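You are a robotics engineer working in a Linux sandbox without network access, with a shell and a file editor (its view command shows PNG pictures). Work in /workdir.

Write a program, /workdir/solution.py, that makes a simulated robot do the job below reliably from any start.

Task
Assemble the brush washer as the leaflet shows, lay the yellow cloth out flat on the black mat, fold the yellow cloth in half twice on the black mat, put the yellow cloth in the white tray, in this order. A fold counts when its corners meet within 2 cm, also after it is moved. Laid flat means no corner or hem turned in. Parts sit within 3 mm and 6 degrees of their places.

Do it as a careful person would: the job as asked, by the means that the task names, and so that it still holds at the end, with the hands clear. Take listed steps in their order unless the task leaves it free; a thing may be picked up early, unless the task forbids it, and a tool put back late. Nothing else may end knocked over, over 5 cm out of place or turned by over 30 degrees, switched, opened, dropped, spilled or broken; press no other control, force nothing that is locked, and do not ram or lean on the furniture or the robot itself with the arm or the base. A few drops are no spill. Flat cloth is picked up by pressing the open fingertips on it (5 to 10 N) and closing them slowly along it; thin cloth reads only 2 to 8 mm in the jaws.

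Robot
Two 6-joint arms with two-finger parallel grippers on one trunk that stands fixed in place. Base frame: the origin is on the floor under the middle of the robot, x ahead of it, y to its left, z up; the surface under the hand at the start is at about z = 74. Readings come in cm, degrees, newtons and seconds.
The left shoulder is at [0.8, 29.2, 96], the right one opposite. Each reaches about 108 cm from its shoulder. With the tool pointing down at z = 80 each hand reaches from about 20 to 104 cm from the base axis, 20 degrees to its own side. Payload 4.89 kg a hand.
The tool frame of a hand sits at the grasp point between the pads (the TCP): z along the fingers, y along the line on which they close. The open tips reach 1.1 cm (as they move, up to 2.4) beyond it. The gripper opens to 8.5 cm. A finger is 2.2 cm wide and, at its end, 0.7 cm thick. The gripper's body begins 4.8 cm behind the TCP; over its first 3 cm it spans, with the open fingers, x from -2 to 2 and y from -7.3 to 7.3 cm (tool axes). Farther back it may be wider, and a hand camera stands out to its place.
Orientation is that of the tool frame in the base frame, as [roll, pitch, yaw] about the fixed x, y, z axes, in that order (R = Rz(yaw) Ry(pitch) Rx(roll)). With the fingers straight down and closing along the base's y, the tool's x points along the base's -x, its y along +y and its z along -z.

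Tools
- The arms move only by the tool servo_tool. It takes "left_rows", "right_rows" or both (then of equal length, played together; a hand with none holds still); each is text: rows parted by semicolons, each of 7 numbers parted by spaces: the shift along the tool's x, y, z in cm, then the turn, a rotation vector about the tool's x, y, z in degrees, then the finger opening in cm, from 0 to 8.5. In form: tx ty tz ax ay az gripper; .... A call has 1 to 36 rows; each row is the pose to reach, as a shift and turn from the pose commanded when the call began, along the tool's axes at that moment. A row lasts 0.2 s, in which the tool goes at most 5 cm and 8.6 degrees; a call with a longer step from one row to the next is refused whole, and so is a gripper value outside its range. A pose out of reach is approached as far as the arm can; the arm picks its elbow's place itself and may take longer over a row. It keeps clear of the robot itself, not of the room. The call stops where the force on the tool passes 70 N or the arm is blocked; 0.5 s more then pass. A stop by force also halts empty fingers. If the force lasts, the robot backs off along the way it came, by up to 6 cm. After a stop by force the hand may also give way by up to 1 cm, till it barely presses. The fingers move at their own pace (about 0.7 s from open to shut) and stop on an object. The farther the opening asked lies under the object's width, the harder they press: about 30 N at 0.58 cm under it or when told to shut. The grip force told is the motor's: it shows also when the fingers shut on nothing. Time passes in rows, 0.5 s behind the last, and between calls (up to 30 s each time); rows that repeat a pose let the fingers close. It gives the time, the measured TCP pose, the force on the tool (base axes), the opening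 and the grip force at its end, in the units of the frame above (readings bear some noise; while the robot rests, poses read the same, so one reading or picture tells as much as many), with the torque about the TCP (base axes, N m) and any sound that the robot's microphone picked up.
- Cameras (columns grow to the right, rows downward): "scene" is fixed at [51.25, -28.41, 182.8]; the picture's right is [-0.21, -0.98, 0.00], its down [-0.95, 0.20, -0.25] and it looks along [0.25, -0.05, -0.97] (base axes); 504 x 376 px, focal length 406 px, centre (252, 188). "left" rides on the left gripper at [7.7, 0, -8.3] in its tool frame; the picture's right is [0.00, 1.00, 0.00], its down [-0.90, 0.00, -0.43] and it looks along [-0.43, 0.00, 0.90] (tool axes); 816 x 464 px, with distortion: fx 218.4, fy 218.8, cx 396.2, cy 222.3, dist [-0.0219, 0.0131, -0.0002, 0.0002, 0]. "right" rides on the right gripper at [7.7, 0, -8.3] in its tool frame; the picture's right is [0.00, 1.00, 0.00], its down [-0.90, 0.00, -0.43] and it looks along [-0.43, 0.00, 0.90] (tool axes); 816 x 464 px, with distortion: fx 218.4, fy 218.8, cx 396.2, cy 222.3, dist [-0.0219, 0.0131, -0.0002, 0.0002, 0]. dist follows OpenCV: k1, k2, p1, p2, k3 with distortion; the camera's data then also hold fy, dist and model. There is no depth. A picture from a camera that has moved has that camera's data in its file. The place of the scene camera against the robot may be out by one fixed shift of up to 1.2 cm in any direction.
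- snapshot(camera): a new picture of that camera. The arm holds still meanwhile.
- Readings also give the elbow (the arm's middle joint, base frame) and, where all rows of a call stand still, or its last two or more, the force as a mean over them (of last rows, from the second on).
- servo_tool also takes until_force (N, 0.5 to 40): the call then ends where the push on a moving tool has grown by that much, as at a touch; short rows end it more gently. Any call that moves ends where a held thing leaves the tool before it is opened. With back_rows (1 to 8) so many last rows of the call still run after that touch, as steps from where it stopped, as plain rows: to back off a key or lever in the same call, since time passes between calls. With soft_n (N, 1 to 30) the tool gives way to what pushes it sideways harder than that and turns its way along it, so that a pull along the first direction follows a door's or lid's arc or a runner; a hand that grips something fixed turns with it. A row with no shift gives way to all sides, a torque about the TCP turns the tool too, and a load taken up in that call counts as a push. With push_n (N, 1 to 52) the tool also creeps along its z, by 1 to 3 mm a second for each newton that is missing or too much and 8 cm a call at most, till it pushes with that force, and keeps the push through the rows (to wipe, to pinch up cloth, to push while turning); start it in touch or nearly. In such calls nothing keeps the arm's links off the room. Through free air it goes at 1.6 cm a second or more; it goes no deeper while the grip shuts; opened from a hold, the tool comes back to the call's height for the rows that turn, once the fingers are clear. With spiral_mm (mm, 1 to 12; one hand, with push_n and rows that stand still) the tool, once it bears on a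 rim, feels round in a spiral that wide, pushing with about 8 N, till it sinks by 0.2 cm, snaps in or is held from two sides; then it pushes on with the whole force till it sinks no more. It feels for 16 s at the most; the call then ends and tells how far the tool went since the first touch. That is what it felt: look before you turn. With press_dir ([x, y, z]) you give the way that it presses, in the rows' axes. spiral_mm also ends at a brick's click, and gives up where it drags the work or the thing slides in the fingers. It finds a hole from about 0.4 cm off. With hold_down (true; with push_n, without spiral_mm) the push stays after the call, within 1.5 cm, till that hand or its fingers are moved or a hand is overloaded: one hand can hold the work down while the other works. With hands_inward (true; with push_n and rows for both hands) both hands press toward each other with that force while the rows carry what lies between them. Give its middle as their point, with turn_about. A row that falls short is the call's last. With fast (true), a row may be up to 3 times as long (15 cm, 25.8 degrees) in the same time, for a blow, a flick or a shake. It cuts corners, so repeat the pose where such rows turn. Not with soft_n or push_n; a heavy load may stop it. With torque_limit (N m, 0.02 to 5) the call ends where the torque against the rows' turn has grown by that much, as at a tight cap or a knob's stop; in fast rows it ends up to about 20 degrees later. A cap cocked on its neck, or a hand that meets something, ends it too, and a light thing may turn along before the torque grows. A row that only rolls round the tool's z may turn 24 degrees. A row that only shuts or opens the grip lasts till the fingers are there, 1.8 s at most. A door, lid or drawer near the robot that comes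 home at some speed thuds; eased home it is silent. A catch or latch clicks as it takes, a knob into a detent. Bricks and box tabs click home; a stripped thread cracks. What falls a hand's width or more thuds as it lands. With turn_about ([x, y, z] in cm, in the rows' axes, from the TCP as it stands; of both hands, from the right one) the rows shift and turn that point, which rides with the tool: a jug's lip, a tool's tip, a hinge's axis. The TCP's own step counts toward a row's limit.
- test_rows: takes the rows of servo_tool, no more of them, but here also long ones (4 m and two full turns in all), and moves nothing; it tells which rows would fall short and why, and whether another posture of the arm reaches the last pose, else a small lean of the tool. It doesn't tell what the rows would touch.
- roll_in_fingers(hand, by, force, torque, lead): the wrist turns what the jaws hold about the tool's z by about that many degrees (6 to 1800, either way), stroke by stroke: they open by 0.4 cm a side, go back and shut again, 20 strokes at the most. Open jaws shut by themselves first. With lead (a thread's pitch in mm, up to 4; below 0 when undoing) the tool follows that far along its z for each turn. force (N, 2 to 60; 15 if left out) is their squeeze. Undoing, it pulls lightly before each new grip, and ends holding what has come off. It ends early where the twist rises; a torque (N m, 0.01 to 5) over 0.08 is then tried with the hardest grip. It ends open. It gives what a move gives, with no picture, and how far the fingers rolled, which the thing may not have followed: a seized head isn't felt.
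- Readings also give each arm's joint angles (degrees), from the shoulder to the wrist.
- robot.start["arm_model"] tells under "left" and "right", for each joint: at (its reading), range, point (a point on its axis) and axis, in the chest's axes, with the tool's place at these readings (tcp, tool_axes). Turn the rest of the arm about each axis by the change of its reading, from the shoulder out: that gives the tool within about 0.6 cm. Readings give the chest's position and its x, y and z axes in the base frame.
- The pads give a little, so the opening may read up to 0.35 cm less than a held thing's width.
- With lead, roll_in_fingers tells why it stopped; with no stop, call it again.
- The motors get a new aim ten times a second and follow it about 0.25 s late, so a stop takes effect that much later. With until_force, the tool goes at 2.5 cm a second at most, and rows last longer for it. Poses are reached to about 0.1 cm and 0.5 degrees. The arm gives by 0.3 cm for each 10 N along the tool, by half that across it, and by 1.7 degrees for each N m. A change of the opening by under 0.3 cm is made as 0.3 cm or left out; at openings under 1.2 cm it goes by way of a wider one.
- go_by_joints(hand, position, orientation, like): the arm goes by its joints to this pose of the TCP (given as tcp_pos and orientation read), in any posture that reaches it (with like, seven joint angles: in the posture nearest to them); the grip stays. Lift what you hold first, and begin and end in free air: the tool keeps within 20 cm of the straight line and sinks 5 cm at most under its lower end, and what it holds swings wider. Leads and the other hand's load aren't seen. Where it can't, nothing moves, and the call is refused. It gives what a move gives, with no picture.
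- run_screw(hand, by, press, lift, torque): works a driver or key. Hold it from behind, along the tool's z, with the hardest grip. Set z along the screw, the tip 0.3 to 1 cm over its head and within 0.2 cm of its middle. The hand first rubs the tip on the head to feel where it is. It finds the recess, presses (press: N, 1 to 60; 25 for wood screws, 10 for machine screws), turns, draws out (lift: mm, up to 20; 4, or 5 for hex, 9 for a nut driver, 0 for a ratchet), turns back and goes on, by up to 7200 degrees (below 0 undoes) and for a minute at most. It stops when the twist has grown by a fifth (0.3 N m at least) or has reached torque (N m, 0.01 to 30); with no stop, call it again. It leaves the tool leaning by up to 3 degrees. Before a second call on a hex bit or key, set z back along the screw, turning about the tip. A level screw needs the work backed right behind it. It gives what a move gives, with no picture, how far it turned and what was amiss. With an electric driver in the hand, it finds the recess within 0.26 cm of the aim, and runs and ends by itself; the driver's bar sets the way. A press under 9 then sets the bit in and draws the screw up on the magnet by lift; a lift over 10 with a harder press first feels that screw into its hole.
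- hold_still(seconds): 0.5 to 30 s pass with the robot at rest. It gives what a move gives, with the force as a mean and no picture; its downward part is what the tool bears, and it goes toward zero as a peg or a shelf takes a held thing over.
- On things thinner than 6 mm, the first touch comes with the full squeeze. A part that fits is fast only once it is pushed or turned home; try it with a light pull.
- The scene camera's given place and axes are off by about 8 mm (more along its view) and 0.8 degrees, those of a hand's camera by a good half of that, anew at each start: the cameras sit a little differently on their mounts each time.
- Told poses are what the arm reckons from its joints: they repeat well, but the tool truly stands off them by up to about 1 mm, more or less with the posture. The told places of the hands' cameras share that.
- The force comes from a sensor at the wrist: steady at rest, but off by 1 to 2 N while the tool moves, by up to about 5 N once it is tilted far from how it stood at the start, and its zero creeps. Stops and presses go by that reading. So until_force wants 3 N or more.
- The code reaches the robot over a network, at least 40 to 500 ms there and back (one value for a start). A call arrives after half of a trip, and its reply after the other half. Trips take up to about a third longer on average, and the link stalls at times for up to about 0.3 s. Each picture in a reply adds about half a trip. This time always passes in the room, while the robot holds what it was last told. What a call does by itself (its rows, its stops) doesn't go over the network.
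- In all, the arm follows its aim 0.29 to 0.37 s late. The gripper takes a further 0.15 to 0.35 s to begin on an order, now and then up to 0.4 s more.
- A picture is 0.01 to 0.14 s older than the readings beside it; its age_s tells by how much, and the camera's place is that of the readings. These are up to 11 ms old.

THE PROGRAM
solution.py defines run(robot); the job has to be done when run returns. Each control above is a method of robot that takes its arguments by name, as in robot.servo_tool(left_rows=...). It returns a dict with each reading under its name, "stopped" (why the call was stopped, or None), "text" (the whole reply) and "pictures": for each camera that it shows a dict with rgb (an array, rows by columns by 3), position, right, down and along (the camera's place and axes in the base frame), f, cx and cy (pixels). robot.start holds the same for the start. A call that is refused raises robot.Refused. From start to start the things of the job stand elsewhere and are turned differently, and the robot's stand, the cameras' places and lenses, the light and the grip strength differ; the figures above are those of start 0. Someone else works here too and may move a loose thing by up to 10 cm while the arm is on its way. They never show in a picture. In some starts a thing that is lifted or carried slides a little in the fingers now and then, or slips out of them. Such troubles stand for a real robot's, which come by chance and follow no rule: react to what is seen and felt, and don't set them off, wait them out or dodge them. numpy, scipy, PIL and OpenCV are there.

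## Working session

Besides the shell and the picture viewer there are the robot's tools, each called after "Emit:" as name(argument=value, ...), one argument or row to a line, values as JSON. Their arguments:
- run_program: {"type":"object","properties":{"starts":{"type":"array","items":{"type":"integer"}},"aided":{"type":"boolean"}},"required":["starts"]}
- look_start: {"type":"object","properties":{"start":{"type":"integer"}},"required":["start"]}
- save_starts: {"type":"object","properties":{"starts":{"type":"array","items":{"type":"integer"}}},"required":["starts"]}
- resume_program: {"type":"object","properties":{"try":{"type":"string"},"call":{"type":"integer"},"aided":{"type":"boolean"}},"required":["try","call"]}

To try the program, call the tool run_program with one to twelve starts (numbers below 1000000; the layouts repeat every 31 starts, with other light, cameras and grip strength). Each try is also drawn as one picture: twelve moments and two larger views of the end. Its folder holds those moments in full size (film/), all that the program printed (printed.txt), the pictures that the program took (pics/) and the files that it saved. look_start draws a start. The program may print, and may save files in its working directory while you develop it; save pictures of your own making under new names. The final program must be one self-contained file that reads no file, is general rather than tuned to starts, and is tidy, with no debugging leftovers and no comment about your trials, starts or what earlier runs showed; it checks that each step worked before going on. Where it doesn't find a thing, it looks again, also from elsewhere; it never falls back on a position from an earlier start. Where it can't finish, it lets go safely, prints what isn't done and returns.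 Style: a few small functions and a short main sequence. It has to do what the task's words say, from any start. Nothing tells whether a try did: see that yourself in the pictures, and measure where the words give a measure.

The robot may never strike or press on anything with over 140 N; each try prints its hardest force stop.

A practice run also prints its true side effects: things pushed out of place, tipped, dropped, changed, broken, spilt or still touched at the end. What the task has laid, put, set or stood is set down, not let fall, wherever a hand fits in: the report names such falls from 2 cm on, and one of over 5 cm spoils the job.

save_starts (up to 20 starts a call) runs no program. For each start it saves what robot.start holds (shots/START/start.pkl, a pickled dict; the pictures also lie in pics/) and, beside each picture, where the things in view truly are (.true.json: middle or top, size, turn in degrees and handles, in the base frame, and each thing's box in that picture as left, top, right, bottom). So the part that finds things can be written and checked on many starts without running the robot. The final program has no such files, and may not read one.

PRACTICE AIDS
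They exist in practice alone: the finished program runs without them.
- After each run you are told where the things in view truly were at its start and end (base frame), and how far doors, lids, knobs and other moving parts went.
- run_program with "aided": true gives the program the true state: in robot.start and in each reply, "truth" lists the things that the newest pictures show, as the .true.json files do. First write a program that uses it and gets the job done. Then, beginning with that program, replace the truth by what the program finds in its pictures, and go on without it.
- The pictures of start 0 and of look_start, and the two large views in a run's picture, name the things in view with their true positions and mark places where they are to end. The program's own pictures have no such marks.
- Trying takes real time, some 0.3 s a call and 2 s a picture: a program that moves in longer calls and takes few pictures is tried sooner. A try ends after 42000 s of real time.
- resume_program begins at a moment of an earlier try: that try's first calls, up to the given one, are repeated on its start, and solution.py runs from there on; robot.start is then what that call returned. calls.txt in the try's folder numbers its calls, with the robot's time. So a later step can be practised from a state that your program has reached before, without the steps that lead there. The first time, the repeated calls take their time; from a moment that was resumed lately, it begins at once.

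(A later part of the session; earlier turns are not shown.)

```bash
cd /workdir; cat dev/r3.py; cat dev/res.sh; cat dev/expE.py; cat dev/spy.py; cat dev/trC.py; cat dev/lg.sh
```

```text
def show(tag): print(tag, 'slack %.1f' % (CLOTH - np.ptp(CC()[:, 1])), (CC() - (0, 0, MAT_Z)).round(1).tolist())
def run(robot):
    s, rig, cloth = resumed(robot)
    try:
        now = rig.pose(RIGHT); axis = now.heading - 180; a = unit(axis); C = at_height(now.tip + 1.5 * a, MAT_Z)
        hem = Ridge(LEFT, C + (3 - CLOTH / 2) * a, axis, 180, 2, VEE); SPY.tag = 'draw'
        rig.travel({LEFT: hem.pose(7).backed(7)}); rig.look(LEFT); show('start')
        for pitch, d, h in ((18, 0.5, 0.5), (18, 3, 1.5), (18, 5, 2), (18, 6.5, 2)):
            rig.go({RIGHT: now.tipped(-pitch * a).moved(d * a + h * UP)}, step=0.7); rig.look(LEFT); show('%d %.1f' % (pitch, d)); print(np.linalg.norm(rig.pose(RIGHT).lean))
    except Failed as e: print('GAVE UP', e)
    except Exception: print('CRASH', traceback.format_exc()[-400:])
#!/bin/bash
# res.sh body.py : build a resume program; MOUNTS by start id taken from the given runs
python3 - "$@" <<'P'
import sys,glob,pickle,numpy as np
M={}
for r in sys.argv[2:]:
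    s=int(r.split('start')[1]); m={}
    for h in('left','right'): m[h]=pickle.load(open(sorted(glob.glob('runs/%s/*_%s.pkl'%(r,h[0])))[-1],'rb'))['mount'].round(4).tolist()
    d=[pickle.load(open(f,'rb')) for f in sorted(glob.glob('runs/%s/*.pkl'%r))]
    M[s]=(m,[x['readings'][h+'_tcp_pos'] for x in d for h in ['right']])
src=''.join(open(f).read() for f in sorted(glob.glob('src/[0-6]*.py'))+['dev/spy.py','dev/trC.py'])
src+='''
MOUNTS = %r
def resumed(robot):
    global SPY; SPY = Spy(robot); rig = Rig(SPY); p = np.array(robot.start['right_tcp_pos'])
    s = min(MOUNTS, key=lambda s: np.linalg.norm(np.array(MOUNTS[s][1]) - p, axis=1).min()); print('start', s)
    for h in HANDS:
        rig.mounts[h][:] = MOUNTS[s][0][h]
        if rig.width(h) < 1.1: rig.opening[h] = 0
    return s, rig, Cloth(rig, np.array([83.8 if s == 23 else 78.8, -37.7 if s in (14, 19, 22, 30) else -32.7, 0]))
''' % M
open('solution.py','w').write(src+open(sys.argv[1]).read())
P
IDS = {(55.55, -46.67): 0, (54.51, -36.67): 1, (50.33, -39.41): 2, (47.46, -45.64): 3, (56.71, -42.7): 4, (50.77, -34.02): 5, (55.85, -49.9): 6, (51.98, -31.47): 7, (46.14, -41.3): 8, (45.78, -39.68): 9, (56.0, -43.11): 10, (51.79, -47.34): 11, (51.53, -35.71): 12, (60.54, -41.65): 13, (45.21, -40.57): 14, (54.87, -40.4): 15, (54.32, -34.05): 16, (54.67, -48.61): 17, (60.04, -39.74): 18, (59.01, -53.14): 19, (49.53, -37.92): 20, (67.39, -44.08): 21, (46.09, -39.29): 22, (62.82, -40.17): 23, (65.5, -46.33): 24, (48.57, -41.22): 25, (63.52, -48.58): 26, (49.42, -46.97): 27, (55.46, -54.61): 28, (46.75, -38.52): 29, (54.51, -39.17): 30}
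def sid(robot): return min(IDS.items(), key=lambda k: np.hypot(*(np.array(k[0])-robot.start['right_tcp_pos'][:2])))[1]
STARTS = [2, 3, 4, 6, 10, 13, 14, 20, 21, 24, 25, 30]
def profile(cloth, shape):
    SPY.tag = 'side'; c = shape.corners[[0, 3]].mean(0); rig = cloth.rig
    rig.travel({RIGHT: Pose(at_height(c + (0, -3, 0), MAT_Z + 3.5), 90, (0, -20, 0), 8.5)}); rig.look(RIGHT)
def run(robot):
    global SPY, LAY; SPY = Spy(robot); rig = Rig(SPY); k = STARTS.index(sid(robot))
    home = k % 3 > 0; LAY = (HOMEWARD, 45) if home else (OVER_EDGE, 0); edge = k % 4 == 3; inner = (3.3, 4.6)[k // 4 % 2 if edge else k // 2 % 2]; print('home', home, 'edge', edge, inner)
    try:
        mat, views = survey(rig); cloth = Cloth(rig, mat)
        try: shape = cloth.flatten()
        except Failed as e: print('GAVE UP', e); shape = cloth.look()
        if shape.area > 0.9*CLOTH**2:
            shape = cloth.first_fold(shape); shape = cloth.second_fold(shape); profile(cloth, shape)
            shape = cloth.by_edge(shape, inner) if edge else cloth.by_corner(shape, 1 if home else 2, inner)
    except Failed as e: print('GAVE UP', e)
    except Exception: print('CRASH', traceback.format_exc()[-400:])


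# ======== development harness ========
import builtins, pickle, time, traceback
np.set_printoptions(precision=2, suppress=True, linewidth=220)
_f = open('log.txt', 'w')
def print(*a): builtins.print(*a, file=_f, flush=True)
NAMES = {'base': 'brush washer base', 'tank': 'rinsing tank', 'plate': 'scrubbing plate', 'rest': 'notched brush rest', 'tray': 'white tray', 'cloth': 'yellow cloth'}
class Spy:
    def __init__(s, robot):
        s.robot, s.start, s.Refused, s.k, s.n, s.truth, s.tag, s.t, s.rig = robot, robot.start, robot.Refused, 0, 0, {}, 'start', 0, None; s.take(robot.start); s.n = 0
    def take(s, r):
        s.n += 1; s.t = r.get('time_s', s.t)
        for t in r.get('truth', []):
            if 'centre' in t: s.truth[t['name']] = t
        return r
    def servo_tool(s, **kw):
        r = s.take(s.robot.servo_tool(**kw))
        if 'spiral_mm' in kw: print('   spiral:', r['text'][:0], [l for l in r['text'].split('\n') if 'spiral' in l or 'felt' in l][:2], r['stopped'])
        elif r['stopped'] and 'as was asked' not in r['stopped']: print('   STOP #%d' % s.n, r['stopped'][:110])
        return r
    def snapshot(s, camera):
        r = s.take(s.robot.snapshot(camera=camera)); pic = r['pictures'][camera]; name = '%03d_%s_%s' % (s.k, s.tag, camera[0]); s.k += 1
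        cv2.imwrite(name + '.jpg', pic['rgb'][:, :, ::-1], [cv2.IMWRITE_JPEG_QUALITY, 97]); d = {k: v for k, v in pic.items() if k != 'rgb'}
        d.update(truth=dict(s.truth), cloth=s.truth.get('yellow cloth'), mount=s.rig.mounts[camera].copy(), call=s.n, tip=s.rig.pose(camera).tip, readings={k: v for k, v in s.rig.readings.items() if k.startswith(('left', 'right'))})
        pickle.dump(d, open(name + '.pkl', 'wb')); return r
def err(thing):
    t = SPY.truth.get(NAMES[thing[0].name])
    if not t: return thing[0].name + ' ?'
    c = thing[1] + thing[2].apply([0, 0, thing[0].size[2]/2])
    return '%s%s %.1f t%s' % (thing[0].name, c - t['centre'], wrap(heading_of(thing[2].apply(unit(0))) - t['yaw'], thing[0].symmetry), t['tilt'])
def trace(owner, name, after=None, tag=None):
    f = getattr(owner, name) if owner else globals()[name]
    def g(*a, **k):
        old = SPY.tag; SPY.tag = tag or (name.replace('_', '') if tag is None else old)
        try: r = f(*a, **k)
        except Failed as e: print('#%d t%.0f %s FAILED %s' % (SPY.n, SPY.t, name, str(e)[:120])); raise
        finally: SPY.tag = old
        if after:
            try: print('#%d t%.0f %s' % (SPY.n, SPY.t, name), after(r, *a))
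            except Exception: print('trace error', name, traceback.format_exc()[-200:])
        return r
    setattr(owner, name, g) if owner else globals().__setitem__(name, g)
_init = Rig.__init__
def _rig(s, robot): _init(s, robot); SPY.rig = s
Rig.__init__ = _rig
def fit_report():
    T = SPY.truth; b = T.get(NAMES['base']); out = []
    for part in (TANK, PLATE, REST):
        t = T.get(NAMES[part.name])
        if b and t: out.append('%s%s %.0f t%s' % (part.name, spin(-b['yaw']).apply(np.subtract(t['centre'], b['centre'])) + [0, 0, 1.1 - part.size[2]/2] - SEATS[part][0], wrap(t['yaw'] - b['yaw'], part.symmetry), t['tilt']))
    return ' '.join(out)
def CC(): return np.array(SPY.truth['yellow cloth']['own_corners'])
def near_c(rig, h, r=6.5):
    p = rig.pose(h); t = p.rotation.inv().apply(CC() - p.tip); return ' '.join('c%d%s' % (i, (t[i]*[1, 1, -1]).round(1)) for i in np.argsort(np.linalg.norm(t, axis=1)) if np.linalg.norm(t[i]) < r)
def snap(rig, hands, tag):
    old, SPY.tag = SPY.tag, tag
    for h in hands: rig.look(h)
    SPY.tag = old
LOADS = {}
_load_on = load_on
def load_on(rig, grip, unloaded):
    r = _load_on(rig, grip, unloaded); LOADS.setdefault(grip.hand, []).append('%.2f:%.1f' % (grip.rise, r)); grip.z = rig.pose(grip.hand).tip[2] - MAT_Z + shortfall(grip.opening); grip.f = (rig.wrench(grip.hand) - unloaded)[0, 2]
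    return r
def _pinched(r, rig, grips):
    snap(rig, grips, 'up'); s = ' | '.join('%s w%.2f %s (%s z%.2f f%.0f l%.0f)' % (h[0], rig.width(h), near_c(rig, h, 6.5 if g.corner else 10), ' '.join(LOADS[h]), g.z, g.f, np.linalg.norm(g.lean)) for h, g in grips.items()); LOADS.clear(); return s
trace(None, 'pinch_once', _pinched, 'pinch')
trace(Cloth, 'fetch', lambda *a: '')
def cstate():
    t = SPY.truth['yellow cloth']; C = CC(); D = np.linalg.norm(C[:, None] - C, axis=2); s = 'z %s' % (C[:, 2]-74.2).round(1)
    if D.max() < 15: s += ' SPREAD %.1f xy %.1f %s' % (D.max(), np.linalg.norm((C[:, None] - C)[..., :2], axis=2).max(), (C - C.mean(0))[:, :2].round(1).tolist())
    elif t['lies_open'] < 0.62 and np.sort(D, 1)[:, 1].max() < 7: s += ' PAIRS ' + ' '.join('%d-%d%s %.1f' % (i, j, (C[i] - C[j]).round(1), D[i, j]) for i in np.argsort(-C[:, 1]) for j in range(4) if i != j and D[i, j] < 7 and (C[i, 2], i) > (C[j, 2], j))
    return s
def _look(r, c, *a):
    t = SPY.truth['yellow cloth']; C = CC(); s = 'open %.2f area %.2f' % (t['lies_open'], r.area/CLOTH**2)
    if r.area > 0.85*CLOTH**2:
        i = np.linalg.norm(C[None]-r.corners[:, None], axis=2).argmin(1)
        return s + ' sides %s miss %s true %s z %s %s' % (r.sides.round(1), r.missing.round(1), np.array([(r.corners[k]-C[i[k]])@unit(r.outward[k]) for k in range(4)]).round(1), (C[i, 2]-74.2).round(1), i)
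    st = cstate(); return s + (' sides %s ' % r.sides.round(1) if 'P' in st else ' ') + st
trace(Cloth, 'look', _look)
trace(Cloth, 'find_tray', lambda r, c: err((TRAY, r[0], spin(r[1]))))
trace(None, 'iron', None, 'iron')
_let_go = let_go
def let_go(rig, outward, widest, *a, **k):
    empty = all(rig.width(h) < 0.09 for h in outward)
    if not empty and widest < 8: snap(rig, outward, 'laid')
    C0 = CC(); t0 = {h: rig.pose(h).tip for h in outward}; _let_go(rig, outward, widest, *a, **k)
    if empty: return
    snap(rig, outward, 'rel' if widest < 8 else 'ironed'); C = CC()
    f = lambda C, h, a: ' '.join('%.1f,%.1f,%.1f' % ((C[i]-t0[h])@unit(a), (C[i]-t0[h])@unit(a+90), C[i][2]-MAT_Z) for i in np.argsort(np.linalg.norm(C0-t0[h], axis=1)) if np.linalg.norm(C0[i]-t0[h]) < 8)
    print('   rel' if widest < 8 else '   iron', cstate() if np.ptp(C, axis=0).max() < 12 else ' | '.join(f(C0, h, a) + ' => ' + f(C, h, a) for h, a in outward.items()))
_fold = Cloth.fold
def fold(c, *a):
    if c.span() < 18: snap(c.rig, [LEFT], 'ridge'); print('#%d ridge w%.2f slack %.1f' % (SPY.n, c.rig.width(LEFT), CLOTH - np.ptp(CC()[:, 1])))
    return _fold(c, *a)
Cloth.fold = fold
trace(Cloth, 'second_fold', None, 'f2')
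#!/bin/bash
# lg.sh run starts...
r=$1; shift
for s in "$@"; do echo "== $s"; cat runs/${r}_start$s/log.txt; done | sed -E "s/array//g; s/np.float64//g; s/'//g; s/  +/ /g; s/\[ /[/g; s/ \]/]/g; s/([^0-9])0\./\1./g; s/ t0\b//g"
```

```bash
cd /workdir; bash dev/lg.sh 016 13 | grep -n "pinch_once\|ridge" | tail -6; bash dev/lg.sh 017 3 10 | grep "pinch_once\|ridge\|==" | cut -c1-140; cat src/30_assembly.py
```

```text
9:#62 t114 pinch_once r w.25 c2[.9 .1 .1] (.18:-.8 .08:.7 .14:.3 z.08 f8 l0)
15:#97 t191 pinch_once l w.28 (.00:-.5 z.28 f8 l0) | r w.25 (.00:-.1 z.15 f9 l0)
18:#119 t232 pinch_once r w.20 (.00:.8 .09:.8 .16:-.6 .13:-1.0 z.14 f9 l18)
19:#126 ridge w.33 slack 5.9
25:#156 t314 pinch_once r w.28 (.70:.2 z.33 f7 l0)
27:#171 t336 pinch_once r w.33 (.70:-1.0 .58:-1.0 .49:-1.0 .43:-.8 z.19 f8 l0)
== 3
#31 t61 pinch_once r w.25 c3[.1 .1 .1] (.17:.0 z.09 f8 l0)
#49 t88 pinch_once l w.19 c3[1.2 -. 1.8] (.17:-.8 .07:-.4 z.07 f8 l0)
#58 t101 pinch_once r w.15 c2[.1 -.1 .3] (.17:-.5 z.09 f7 l0)
#105 t198 pinch_once l w.28 (.00:.2 z.17 f6 l0) | r w.28 (.00:.2 z.12 f6 l0)
#124 t227 pinch_once r w.19 (.00:-.1 z.13 f12 l18)
#139 t251 pinch_once r w.37 (.00:.8 .09:-.6 .04:-.6 .00:.4 z.16 f10 l18)
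#146 ridge w.37 slack 5.1
#171 t337 pinch_once r w.40 (.35:-.2 z.15 f10 l0)
== 10
#34 t73 pinch_once l w.28 c3[-.2 -. .1] (.17:-.8 .07:.8 .14:.0 z.09 f8 l0)
#44 t90 pinch_once r w.20 c2[.1 -.1 -.8] (.17:-.8 .07:.4 z.12 f8 l0)
#94 t202 pinch_once l w.28 (.00:.6 .07:-.6 .01:-.7 -.03:-.0 z.12 f9 l4) | r w.28 (.00:.2 .03:-.3 .00:.1 .01:.0 z.20 f8 l0)
#113 t240 pinch_once r w.28 (.00:.5 z.22 f5 l18)
#120 ridge w.28 slack 6.7
#146 t317 pinch_once r w.36 (.35:-.7 .27:.4 z.22 f9 l0)


# ---------------------------------------------------------------- assembling the washer

SEATS = {TANK: ((-2.0, 0, 1.0), 1.2), PLATE: ((-2.0, 0, 1.3), 4.1), REST: ((3.33, 0, 1.0), 1.2)}
GRIPS = {BASE: [((0, 0, -0.2), 0, 6.8), ((3.1, 0, 1.1), 90, 4.8)],
         TANK: [((0, 0, 1.7), 0, 5.4), ((0, 0, 1.7), 90, 5.4)],
         PLATE: [((0, 0, 3.6), 0, 1.6), ((0, 0, 3.6), 90, 0.6)],
         REST: [((0, 0, 1.9), 90, 1.4), ((0, 0, 1.6), 0, 5.4)]}
SURE = 0.56
HOVER = 2.0


def hand_balls(pose):
    """Centres and radii of balls that fill the fingers (the first twelve), the gripper's body and the camera."""
    half, sides = pose.opening / 2, (-1, 1)
    end = FINGER - 0.018 * pose.opening ** 2
    balls = [(0.75 * x, y * (half + 0.35), end - z, 0.35) for x in sides for y in sides for z in (0.35, 1.7, 3.2)]
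    balls += [(0, y * (half + 1.2), end - 5, 1.3) for y in sides] + [(0, y * (half / 2 + 3.2), -6.8, 2) for y in sides]
    balls = np.array(balls + [(0, 0, -6.8, 2), (0, 0, -12, 4.2), (7.7, 0, -9.3, 2.8)])
    return pose.tcp + pose.rotation.apply(balls[:, :3]), balls[:, 3]


def gap(points, radii, things):
    return min([(part.distance(r.inv().apply(points - p)) - radii).min() for part, p, r in things], default=9)


def outline(part, position, rotation):
    return position + rotation.apply(part.edges)


def carrying(thing, pose, goal):
    """The pose in which a hand that has the thing at `pose` has it at the goal."""
    turn = goal[2] * thing[2].inv()
    return Pose.of(goal[1] + turn.apply(pose.tcp - thing[1]), turn * pose.rotation, pose.opening)


def carried(thing, pose, then):
    """Where a thing held at `pose` is once the hand is at `then`."""
    turn = then.rotation * pose.rotation.inv()
    return thing[0], then.tcp + turn.apply(thing[1] - pose.tcp), turn * thing[2]


class Washer:
    """The washer's parts, each as (part, position, rotation), and the steps that put them together."""

    def __init__(self, rig, mat, views):
        self.rig, self.mat, self.things, self.seated, self.base_ready = rig, mat, {}, [], False
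        self.last_seen = dict.fromkeys(PARTS, mat[:2] + (0, 26))
        self.low, self.high = mat[:2] + (-26, 10), mat[:2] + (21.5, 54)
        for part in (TANK, REST, BASE, PLATE):
            self.sight(part, views, self.low, self.high)

    def besides(self, part):
        return [thing for thing in self.things.values() if thing[0] is not part]

    def sight(self, part, views, low, high):
        confidence, position, rotation = find_part(part, views, low, high, self.besides(part))
        if confidence > SURE:
            self.things[part] = (part, position, rotation)
        return confidence > SURE

    def refit(self, thing, views, span=0.3):
        """How well the views bear out the thing's pose, and the thing in the pose that they show."""
        support, position, rotation = fit_edges(thing[0], views, *thing[1:], span, self.besides(thing[0]))
        return support, (thing[0], position, rotation)

    def views_of(self, place):
        hand = LEFT if place[1] > self.mat[1] + 33 else RIGHT
        place = np.minimum(at_height(place, FREE_Z), (self.mat[0] + 10, 99, 199))
        return [self.rig.look_from(hand, place, heading) for heading in ((70, 200) if hand == LEFT else (150, 280))]

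    def search(self, part, near):
        """Look for a loose part, first near a place and then all over the table."""
        for place in [near[:2]] + [self.mat[:2] + offset for offset in ((-10, 32), (8, 32), (-10, 18), (8, 18), (0, 44))]:
            if self.sight(part, self.views_of(place), np.maximum(place - 15, self.low), np.minimum(place + 15, self.high)):
                return
        raise Failed(f'the {part.name} was not found')

    def seats(self, part):
        _, position, rotation = self.things[BASE]
        return [(part, position + rotation.apply(SEATS[part][0]), rotation * spin(turn))
                for turn in range(0, 360, part.symmetry)]

    def free_spots(self, part):
        """The best free places on the table, in easy reach and out of the way of the work on the mat."""
        def cost(spot):
            room = min([gap(outline(*spot), 0, self.besides(part))]
                       + [gap(outline(*thing), 0, [spot]) for thing in self.besides(part)])
            x, y = spot[1][:2] - self.mat[:2]
            return abs(x + 9) / 12 + max(36 - y, 0) / 2 - min(room, 3.5) + 9 * (room < 1.5)

        spots = sorted(((part, at_height(self.mat[:2] + (x, y), TABLE_Z), spin(turn)) for x in range(-14, 8, 3)
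                        for y in (29, 33, 37, 41) for turn in range(0, 360, 45)), key=cost)
        return [spot for spot in spots[:12] if cost(spot) < cost(spots[0]) + 0.7]

    def trouble(self, hand, pose, part, place):
        """How awkward a pose is for a hand that has the part at a place."""
        if not (reaches(hand, pose) and reaches(hand, pose.moved(8 * UP))):
            return np.inf
        points, radii = hand_balls(pose)
        room = min(gap(points, radii, self.besides(part)), (points[12:, 2] - radii[12:]).min() - TABLE_Z - 1)
        behind = (points[:, 0] + radii).max() - max(self.high[0] - 3, place[0] + 3)
        return np.linalg.norm(pose.lean) / 10 + 10 * max(0.7 - room, 0) ** 2 + 30 * (room < 0) + max(behind, 0)

    def plan(self, part, goals):
        """The handiest way to take the part to one of the goals: (hand, grasp, width, goal)."""
        thing, best = self.things[part], (25, None)
        for rank, (point, turn, width) in enumerate(GRIPS[part]):
            for hand, side, lean in itertools.product(HANDS, (0, 180), range(-40, 41, 4)):
                heading = heading_of(thing[2].apply(unit(turn + side)))
                grasp = Pose(thing[1] + thing[2].apply(point) + unit(heading) * np.radians(lean), heading,
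                             lean * unit(heading), min(width + 2, 8.5))
                cost = 2 * rank + self.trouble(hand, grasp, part, thing[1]) + arm_at(hand, grasp)[0] / 100
                for goal in goals if cost < best[0] else ():
                    release = carrying(thing, grasp, goal).but(opening=width + 0.8)
                    total = cost + self.trouble(hand, release, part, goal[1]) + (goal[2] * thing[2].inv()).magnitude() / 5
                    if total < best[0]:
                        best = (total, (hand, grasp, width, goal))
        if best[1] is None:
            raise Failed(f'no hand can get at the {part.name}')
        return best[1]

    def pick(self, part, hand, grasp, width):
        """Look once more from just above, then grip the part; returns it as it is held."""
        rig, before = self.rig, self.things[part]
        rig.travel({hand: grasp.but(tip=at_height(grasp.tip, TABLE_Z + 7.5)), other(hand): PARKED[other(hand)]})
        support, (_, position, _) = self.refit(before, [rig.look(hand)])
        if support < SURE:
            raise Failed(f'the {part.name} has moved')
        shift = (position - before[1]) / 2
        if rig.go({hand: grasp.moved(shift)}, until_force=8):
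            raise Failed(f'the fingers met something at the {part.name}')
        rig.play({hand: [rig.pose(hand).but(opening=max(width + extra, 0)) for extra in (0.7, 0.3, -0.1, -0.7, -0.7)]})
        if not -0.35 < rig.width(hand) - width < 0.2:
            raise Failed(f'the {part.name} was not gripped')
        return part, before[1] + shift, before[2]

    def carry(self, hand, thing, goal, height):
        """Carry the thing, as low as the other parts allow, to that height over its goal; returns it there."""
        start = suited(hand, self.rig.pose(hand))
        end = suited(hand, carrying(thing, start, goal).moved(height * UP))
        obstacles = self.besides(thing[0])
        for z in np.arange(end.tip[2], end.tip[2] + 9):
            way = [pose.but(tip=at_height(pose.tip, z)) for pose in (start, end)]
            poses = [way[0].toward(way[1], share) for share in np.linspace(0.1, 0.9, 17)]
            swept = np.vstack([outline(*carried(thing, start, pose)) for pose in poses])
            if min(gap(*hand_balls(pose), obstacles) for pose in poses) > 0.75 and gap(swept, 0, obstacles) > HOVER - 0.3:
                break
        self.rig.go(*({hand: pose} for pose in way + [end]), step=2)
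        return carried(thing, start, self.rig.pose(hand))

    def touch_down(self, hand, pose, drop):
        """Go to the pose and down from there till something bears; returns the height of that touch."""
        self.rig.go({hand: pose}, step=1.5)
        self.rig.go({hand: pose.moved(-drop * UP)}, step=0.3, until_force=4)
        return self.bearing_height(hand)

    def bearing_height(self, hand):
        return self.rig.pose(hand).tip[2] + 0.006 * self.rig.readings[hand + '_ft_force'][2]

    def insert(self, hand, thing, goal):
        """Feel the rim first, since the part may have slid in the fingers; then sink it by the hole's depth."""
        rig, depth = self.rig, SEATS[thing[0]][1]
        above = carrying(thing, rig.pose(hand), goal).moved((depth + HOVER) * UP)
        rim = self.touch_down(hand, above.moved(self.things[BASE][2].apply([0.6, 0.5, 0])), HOVER + 0.9)
        if rim < above.tip[2] - HOVER - 0.5:
            raise Failed('the base is not where it was')
        rig.go({hand: rig.pose(hand).moved(0.7 * UP)})
        level = self.touch_down(hand, above.but(tip=at_height(above.tip, rim + 0.6)), depth + 1.2)
        press = dict(press_dir=above.rotation.inv().apply(-UP).round(3).tolist(), push_n=15)
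        if rim - level < depth - 0.3:
            rig.play({hand: [rig.pose(hand)] * 3}, spiral_mm=4, **press)
        rig.play({hand: [rig.pose(hand)] * 4}, **press)
        if abs(rim - self.bearing_height(hand) - depth) > 0.4:
            raise Failed(f'the {thing[0].name} did not go home')

    def set_down(self, hand, thing, goal):
        thing = self.carry(hand, thing, goal, HOVER)
        self.touch_down(hand, self.rig.pose(hand), HOVER + 1.5)

    def let_go(self, hand, opening):
        self.rig.set_opening(hand, min(opening, 8.5))
        pose = self.rig.pose(hand)
        self.rig.go({hand: pose.but(tip=at_height(pose.tip, FREE_Z))}, step=2)

    def move(self, part, goals):
        """Take the part to one of the goals; a part that will not go in is put back on the table."""
        rig, (hand, grasp, width, goal) = self.rig, self.plan(part, goals)
        held = None
        try:
            held, grasp = self.pick(part, hand, grasp, width), rig.pose(hand)
            if part is BASE:
                self.set_down(hand, held, goal)
            else:
                self.insert(hand, self.carry(hand, held, goal, SEATS[part][1] + HOVER), goal)
                self.seated.append(part)
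            self.things[part] = goal
        except Failed:
            if held and rig.width(hand) > width - 0.35:
                rig.go({hand: rig.pose(hand).moved(HOVER * UP)})
                self.set_down(hand, carried(held, grasp, rig.pose(hand)), held)
            del self.things[part]
            self.last_seen[part] = rig.pose(hand).tip
            raise
        finally:
            self.let_go(hand, width + 0.8 if held else grasp.opening)

    def inspect(self):
        """Look at the base, wherever it is now, and note which parts are in their seats."""
        place = self.things[BASE][1]
        views = self.views_of(place)
        for part in self.seated:
            self.things[part] = self.seats(part)[0]
        support, self.things[BASE] = self.refit(self.things[BASE], views, 0.6)
        if support < SURE:
            self.relocate(place, views)
        self.things[BASE] = self.refit(self.things[BASE], views, 0.2)[1]
        for part in list(self.seated):
            support, self.things[part] = self.refit(self.seats(part)[0], views, 0.15)
            if support < SURE - 0.1:
                self.seated.remove(part)
                self.last_seen[part] = self.things.pop(part)[1]

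    def relocate(self, place, views):
        """Find a base that has been moved, by itself or else by the tank that sits in it."""
        for part in [BASE] + self.seated:
            del self.things[part]
        for _, position, turn in match_pattern(TANK, views, place - 13, place + 13, TABLE_Z + 1)[:TANK in self.seated]:
            _, position, rotation = fit_edges(TANK, views, position, spin(turn), 0.6)
            self.things[TANK] = (TANK, position, rotation)
            bases = [(BASE, position - r.apply(SEATS[TANK][0]), r) for r in (rotation * spin(90 * k) for k in range(4))]
            self.things[BASE] = max((self.refit(base, views) for base in bases), key=lambda fit: fit[0])[1]
        if BASE not in self.things and not self.sight(BASE, views, place - 13, place + 13):
            self.search(BASE, place)

    def next_step(self):
        """Do the next step of the leaflet; returns whether none is left."""
        for part in (TANK, REST, BASE, PLATE):
            if part not in self.things:
                self.search(part, self.last_seen[part])
        x, y = self.things[BASE][1][:2] - self.mat[:2]
        if not self.base_ready and not (y > 36 and x < 6):
            self.move(BASE, self.free_spots(BASE))
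        self.base_ready = True
        self.inspect()
        for part in SEATS:
            if part not in self.seated:
                if part in self.things:
                    self.move(part, self.seats(part))
                return False
        return True

    def assemble(self):
        for _ in range(14):
            try:
                if self.next_step():
                    return
            except Failed as problem:
                print('Trying again:', problem)
        raise Failed('the brush washer is not fully assembled')
```

Emit:
resume_program(
  try="017_start3",
  call=124,
  aided=true,
)

```text
start 3: the program ran to its end; ended at 233 s after 5 calls; force stops 0; side effects: wiping cloth is still touched; picture: runs/018_start3/film.png
truly, at the start (base frame, cm): brush washer base middle [79.3, -4.2, 75.1], turned 172.0 degrees; rinsing tank middle [77.7, 6.8, 76.2], turned 46.0 degrees; scrubbing plate middle [96.3, -2.1, 76.9], turned -111.0 degrees; notched brush rest middle [63.7, -6.1, 76.0], turned 18.0 degrees; yellow cloth middle [75.8, -39.8, 75.8], its own corners [[77.2, -36.4, 74.3], [82.3, -41.8, 74.3], [69.0, -48.9, 74.3], [64.2, -30.6, 74.3]], 29% lying open; black mat top [78.8, -32.7, 74.2], turned -90.0 degrees; white tray top [77.0, -70.5, 74.4], turned -90.0 degrees
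truly, at the end (base frame, cm): brush washer base middle [79.3, -4.2, 75.1], turned 172.0 degrees; rinsing tank middle [77.7, 6.8, 76.2], turned 46.0 degrees; scrubbing plate middle [96.3, -2.1, 76.9], turned -111.0 degrees; notched brush rest middle [63.7, -6.1, 76.0], turned 18.0 degrees; yellow cloth middle [69.7, -29.3, 75.0], its own corners [[63.3, -16.2, 74.7], [63.8, -42.6, 75.4], [63.8, -44.2, 74.3], [62.8, -14.7, 74.9]], 47% lying open; white tray top [77.0, -70.5, 74.4], turned -90.0 degrees; white tray middle [77.0, -70.5, 75.0], turned -90.0 degrees; brush washer leaflet middle [113.8, -8.1, 87.3], turned -86.0 degrees
```

Emit:
resume_program(
  try="017_start10",
  call=113,
  aided=true,
)

```text
start 10: the program ran to its end; ended at 248 s after 5 calls; force stops 0; side effects: wiping cloth is still touched; picture: runs/019_start10/film.png
truly, at the start (base frame, cm): brush washer base middle [65.8, -6.0, 75.1], turned 90.0 degrees; rinsing tank middle [83.0, -2.3, 76.2], turned -106.0 degrees; scrubbing plate middle [95.2, 4.9, 76.9], turned -68.0 degrees; notched brush rest middle [75.8, 8.2, 76.0], turned 83.0 degrees; yellow cloth middle [77.4, -27.8, 76.1], its own corners [[77.7, -25.7, 74.3], [85.7, -29.8, 74.3], [71.3, -37.2, 74.3], [67.0, -18.4, 74.3]], 31% lying open; black mat top [78.8, -32.7, 74.2], turned -90.0 degrees; white tray top [82.2, -67.7, 74.4], turned -87.0 degrees; white tray middle [82.2, -67.7, 75.0], turned -87.0 degrees
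truly, at the end (base frame, cm): brush washer base middle [65.8, -6.0, 75.1], turned 90.0 degrees; rinsing tank middle [83.0, -2.3, 76.2], turned -106.0 degrees; scrubbing plate middle [95.2, 4.9, 76.9], turned -68.0 degrees; notched brush rest middle [75.8, 8.2, 76.0], turned 83.0 degrees; yellow cloth middle [68.8, -28.9, 75.0], its own corners [[62.5, -14.9, 75.5], [62.5, -42.8, 75.0], [62.4, -43.5, 74.3], [63.3, -15.5, 75.1]], 47% lying open; black mat top [78.8, -32.7, 74.2], turned -90.0 degrees; white tray top [82.2, -67.7, 74.4], turned -87.0 degrees; brush washer leaflet middle [111.8, -13.6, 87.3], turned -90.0 degrees; white tray middle [82.2, -67.7, 75.0], turned -87.0 degrees
```

Emit:
resume_program(
  try="016_start13",
  call=119,
  aided=true,
)

```text
start 13: the program ran to its end; ended at 240 s after 5 calls; force stops 0; side effects: wiping cloth is still touched; picture: runs/020_start13/film.png
truly, at the start (base frame, cm): brush washer base middle [71.6, 2.9, 75.1], turned 167.0 degrees; rinsing tank middle [95.8, 2.1, 76.2], turned -77.0 degrees; scrubbing plate middle [79.7, -6.2, 76.9], turned -69.0 degrees; notched brush rest middle [83.2, 1.7, 76.0], turned -48.0 degrees; yellow cloth middle [77.7, -30.5, 75.8], its own corners [[77.1, -28.9, 74.3], [84.1, -30.0, 74.3], [72.6, -41.5, 74.3], [65.3, -22.8, 74.3]], 33% lying open; black mat top [78.8, -32.7, 74.2], turned -90.0 degrees; white tray top [73.1, -67.8, 74.4], turned -82.0 degrees; white tray middle [73.1, -67.8, 75.0], turned -82.0 degrees
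truly, at the end (base frame, cm): brush washer base middle [71.6, 2.9, 75.1], turned 167.0 degrees; rinsing tank middle [95.8, 2.1, 76.2], turned -77.0 degrees; scrubbing plate middle [79.7, -6.2, 76.9], turned -69.0 degrees; notched brush rest middle [83.2, 1.7, 76.0], turned -48.0 degrees; yellow cloth middle [69.0, -29.2, 75.0], its own corners [[62.5, -15.4, 74.8], [63.0, -42.1, 75.5], [62.9, -44.3, 74.3], [62.4, -14.9, 74.9]], 48% lying open; black mat top [78.8, -32.7, 74.2], turned -90.0 degrees; white tray top [73.1, -67.8, 74.4], turned -82.0 degrees; white tray middle [73.1, -67.8, 75.0], turned -82.0 degrees; brush washer leaflet middle [114.0, -18.1, 87.3], turned -86.0 degrees
```

```bash
cd /workdir; for r in 018_start3 019_start10 020_start13; do echo == $r; cat runs/$r/log.txt; done; cat dev/pics.py
```

```text
== 018_start3
start 3
start slack -0.2 [[63.2, -15.1, 0.5], [63.9, -43.3, 1.2], [63.8, -44.2, 0.1], [62.8, -14.7, 0.6]]
18 0.5 slack -0.2 [[63.3, -16.2, 0.5], [63.8, -42.6, 1.2], [63.8, -44.2, 0.1], [62.8, -14.7, 0.7]]
36.202980737664745
GAVE UP a hand fell short of its pose
== 019_start10
start 10
start slack -0.1 [[62.3, -14.4, 1.4], [62.3, -43.7, 0.8], [62.3, -43.8, 0.1], [63.0, -15.0, 0.9]]
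18 0.5 slack 0.5 [[62.5, -14.8, 1.3], [62.4, -42.9, 0.8], [62.4, -43.6, 0.1], [63.2, -15.5, 0.9]]
35.70012144392346
GAVE UP a hand fell short of its pose
== 020_start13
start 13
start slack -0.4 [[62.3, -14.7, 0.8], [63.1, -42.8, 1.4], [62.9, -44.4, 0.1], [62.3, -14.8, 0.6]]
18 0.5 slack -0.1 [[62.5, -15.4, 0.6], [63.0, -42.1, 1.3], [62.9, -44.3, 0.1], [62.4, -14.9, 0.7]]
35.75351609410148
GAVE UP a hand fell short of its pose
import sys,glob,cv2,numpy as np,os
# pics.py cols file-globs... ; crop rows 60..330, cols 230..560 (env C=x0,x1,y0,y1, K=scale)
x0,x1,y0,y1=map(int,os.environ.get('C','250,550,90,330').split(',')); K=float(os.environ.get('K',1)); ims=[]
for g in sys.argv[2:]:
    last=g.endswith('$'); fs=sorted(glob.glob(g.rstrip('$')))
    for f in fs[-1:] if last else fs:
        im=cv2.resize(cv2.imread(f)[y0:y1,x0:x1],None,fx=K,fy=K,interpolation=cv2.INTER_CUBIC if K>1 else cv2.INTER_AREA); cv2.putText(im,f.split('start')[1][:-4],(3,12),0,0.4,(0,255,0),1); ims.append(im)
c=int(sys.argv[1])
while len(ims)%c: ims.append(ims[0]*0)
cv2.imwrite('viz/a.png',np.vstack([np.hstack(ims[k:k+c]) for k in range(0,len(ims),c)]))
```

```bash
cd /workdir; tail -7 runs/018_start3/calls.txt | cut -c1-600; ls runs/018_start3; C=150,650,0,330 python3 dev/pics.py 2 'runs/018_start3/*draw*.jpg' 'runs/019_start10/*draw*.jpg' 'runs/020_start13/*draw*.jpg'
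```

```text
123 225.5 s servo_tool
124 226.6 s servo_tool
125 230.7 s servo_tool
126 230.8 s snapshot
127 232.1 s servo_tool
128 232.2 s snapshot
129 233.1 s servo_tool
000_draw_l.jpg
000_draw_l.pkl
001_draw_l.jpg
001_draw_l.pkl
calls.txt
film
film.png
log.txt
pics
printed.txt
solution.py
```

View /workdir/viz/a.png

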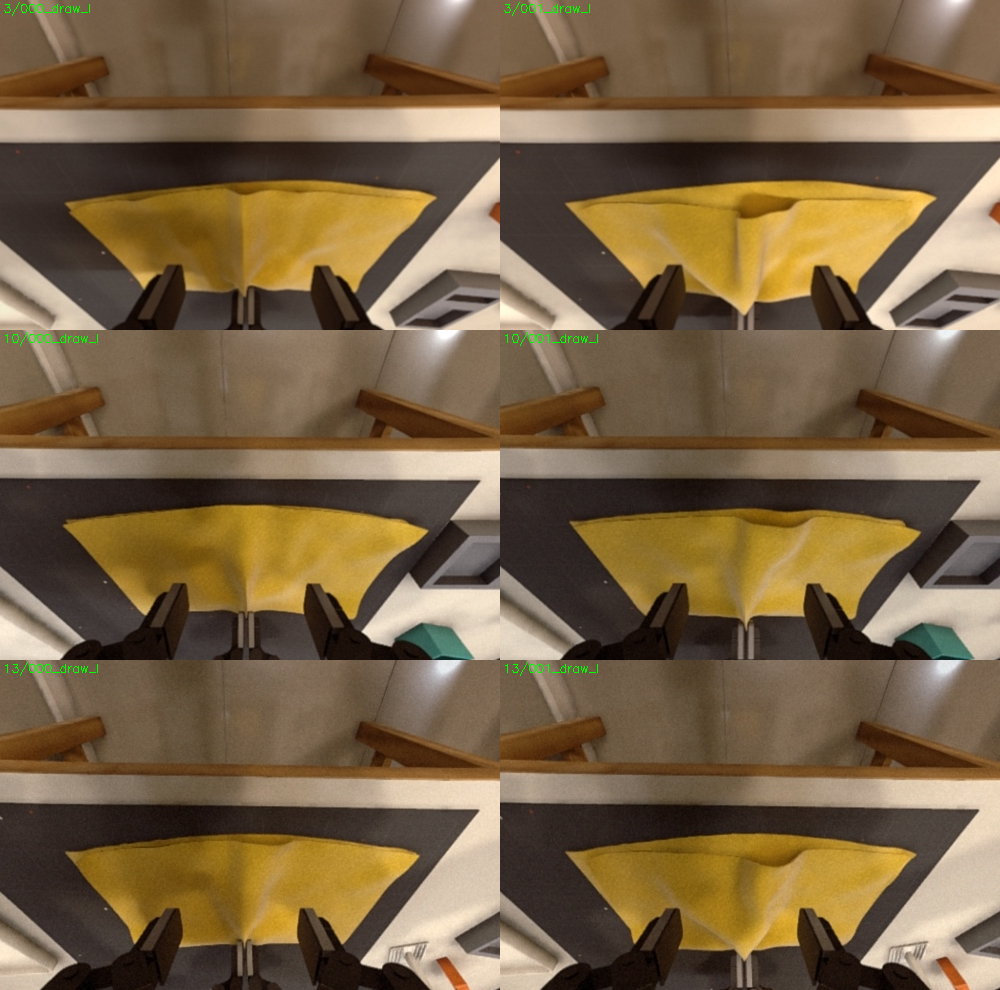

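```bash
cd /workdir; ls runs | sed 's/_start.*//' | uniq -c | tr '\n' ' '; for r in 013 014 015 016 017; do echo "--- $r"; grep -h "ridge\|SPREAD" runs/${r}_start*/log.txt | head -0; done; for d in runs/01[67]_start*; do echo -n "$d: "; grep -B3 -A3 "ridge w" $d/log.txt | grep -o "pinch_once r w[0-9.]*\|ridge w.*\|look.*SPREAD [0-9.]* xy [0-9.]*" | sed 's/look.*SPREAD/SPREAD/; s/pinch_once //' | tr '\n' ';'; echo; done
```

```text
      1 003       1 004       4 005      12 006      12 007      12 008      12 009      12 010      12 011      12 012       1 013       1 014       1 015      12 016      12 017       1 018       1 019       1 020 --- 013
--- 014
--- 015
--- 016
--- 017
runs/016_start10: r w0.32;ridge w0.48 slack 6.6;SPREAD 1.7 xy 1.4;
runs/016_start13: r w0.20;ridge w0.33 slack 5.9;SPREAD 10.0 xy 10.0;
runs/016_start14: 
runs/016_start2: r w0.40;ridge w0.64 slack 8.0;SPREAD 1.8 xy 1.3;
runs/016_start20: r w0.33;ridge w0.40 slack 9.6;SPREAD 2.2 xy 2.1;
runs/016_start21: r w0.32;ridge w0.39 slack 6.7;SPREAD 2.6 xy 2.0;
runs/016_start24: r w0.40;ridge w0.43 slack 9.3;SPREAD 1.9 xy 1.1;
runs/016_start25: r w0.38;ridge w0.45 slack 9.6;SPREAD 1.4 xy 1.2;
runs/016_start3: r w0.43;ridge w0.47 slack 9.1;SPREAD 2.0 xy 1.7;
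runs/016_start30: 
runs/016_start4: r w0.44;ridge w0.44 slack 8.7;SPREAD 2.7 xy 2.3;
runs/016_start6: r w0.41;ridge w0.43 slack 9.7;SPREAD 2.7 xy 2.1;
runs/017_start10: r w0.28;ridge w0.28 slack 6.7;SPREAD 8.2 xy 8.2;
runs/017_start13: r w0.35;ridge w0.95 slack 6.6;SPREAD 3.3 xy 3.1;
runs/017_start14: r w0.20;r w0.92;ridge w0.44 slack 5.7;SPREAD 3.5 xy 3.4;
runs/017_start2: r w0.35;ridge w0.48 slack 7.2;SPREAD 2.6 xy 1.7;
runs/017_start20: r w0.33;ridge w0.47 slack 9.0;SPREAD 1.8 xy 1.3;
runs/017_start21: r w0.39;ridge w0.39 slack 6.8;SPREAD 4.2 xy 4.0;
runs/017_start24: r w0.43;ridge w0.49 slack 7.8;SPREAD 0.9 xy 0.9;
runs/017_start25: r w0.35;ridge w0.45 slack 7.8;SPREAD 2.6 xy 2.5;
runs/017_start3: r w0.19;r w0.37;ridge w0.37 slack 5.1;SPREAD 10.0 xy 10.0;
runs/017_start30: r w0.40;ridge w0.43 slack 8.9;SPREAD 2.0 xy 1.9;
runs/017_start4: r w0.20;r w0.36;ridge w1.12 slack 6.2;SPREAD 3.6 xy 3.1;
runs/017_start6: 
```

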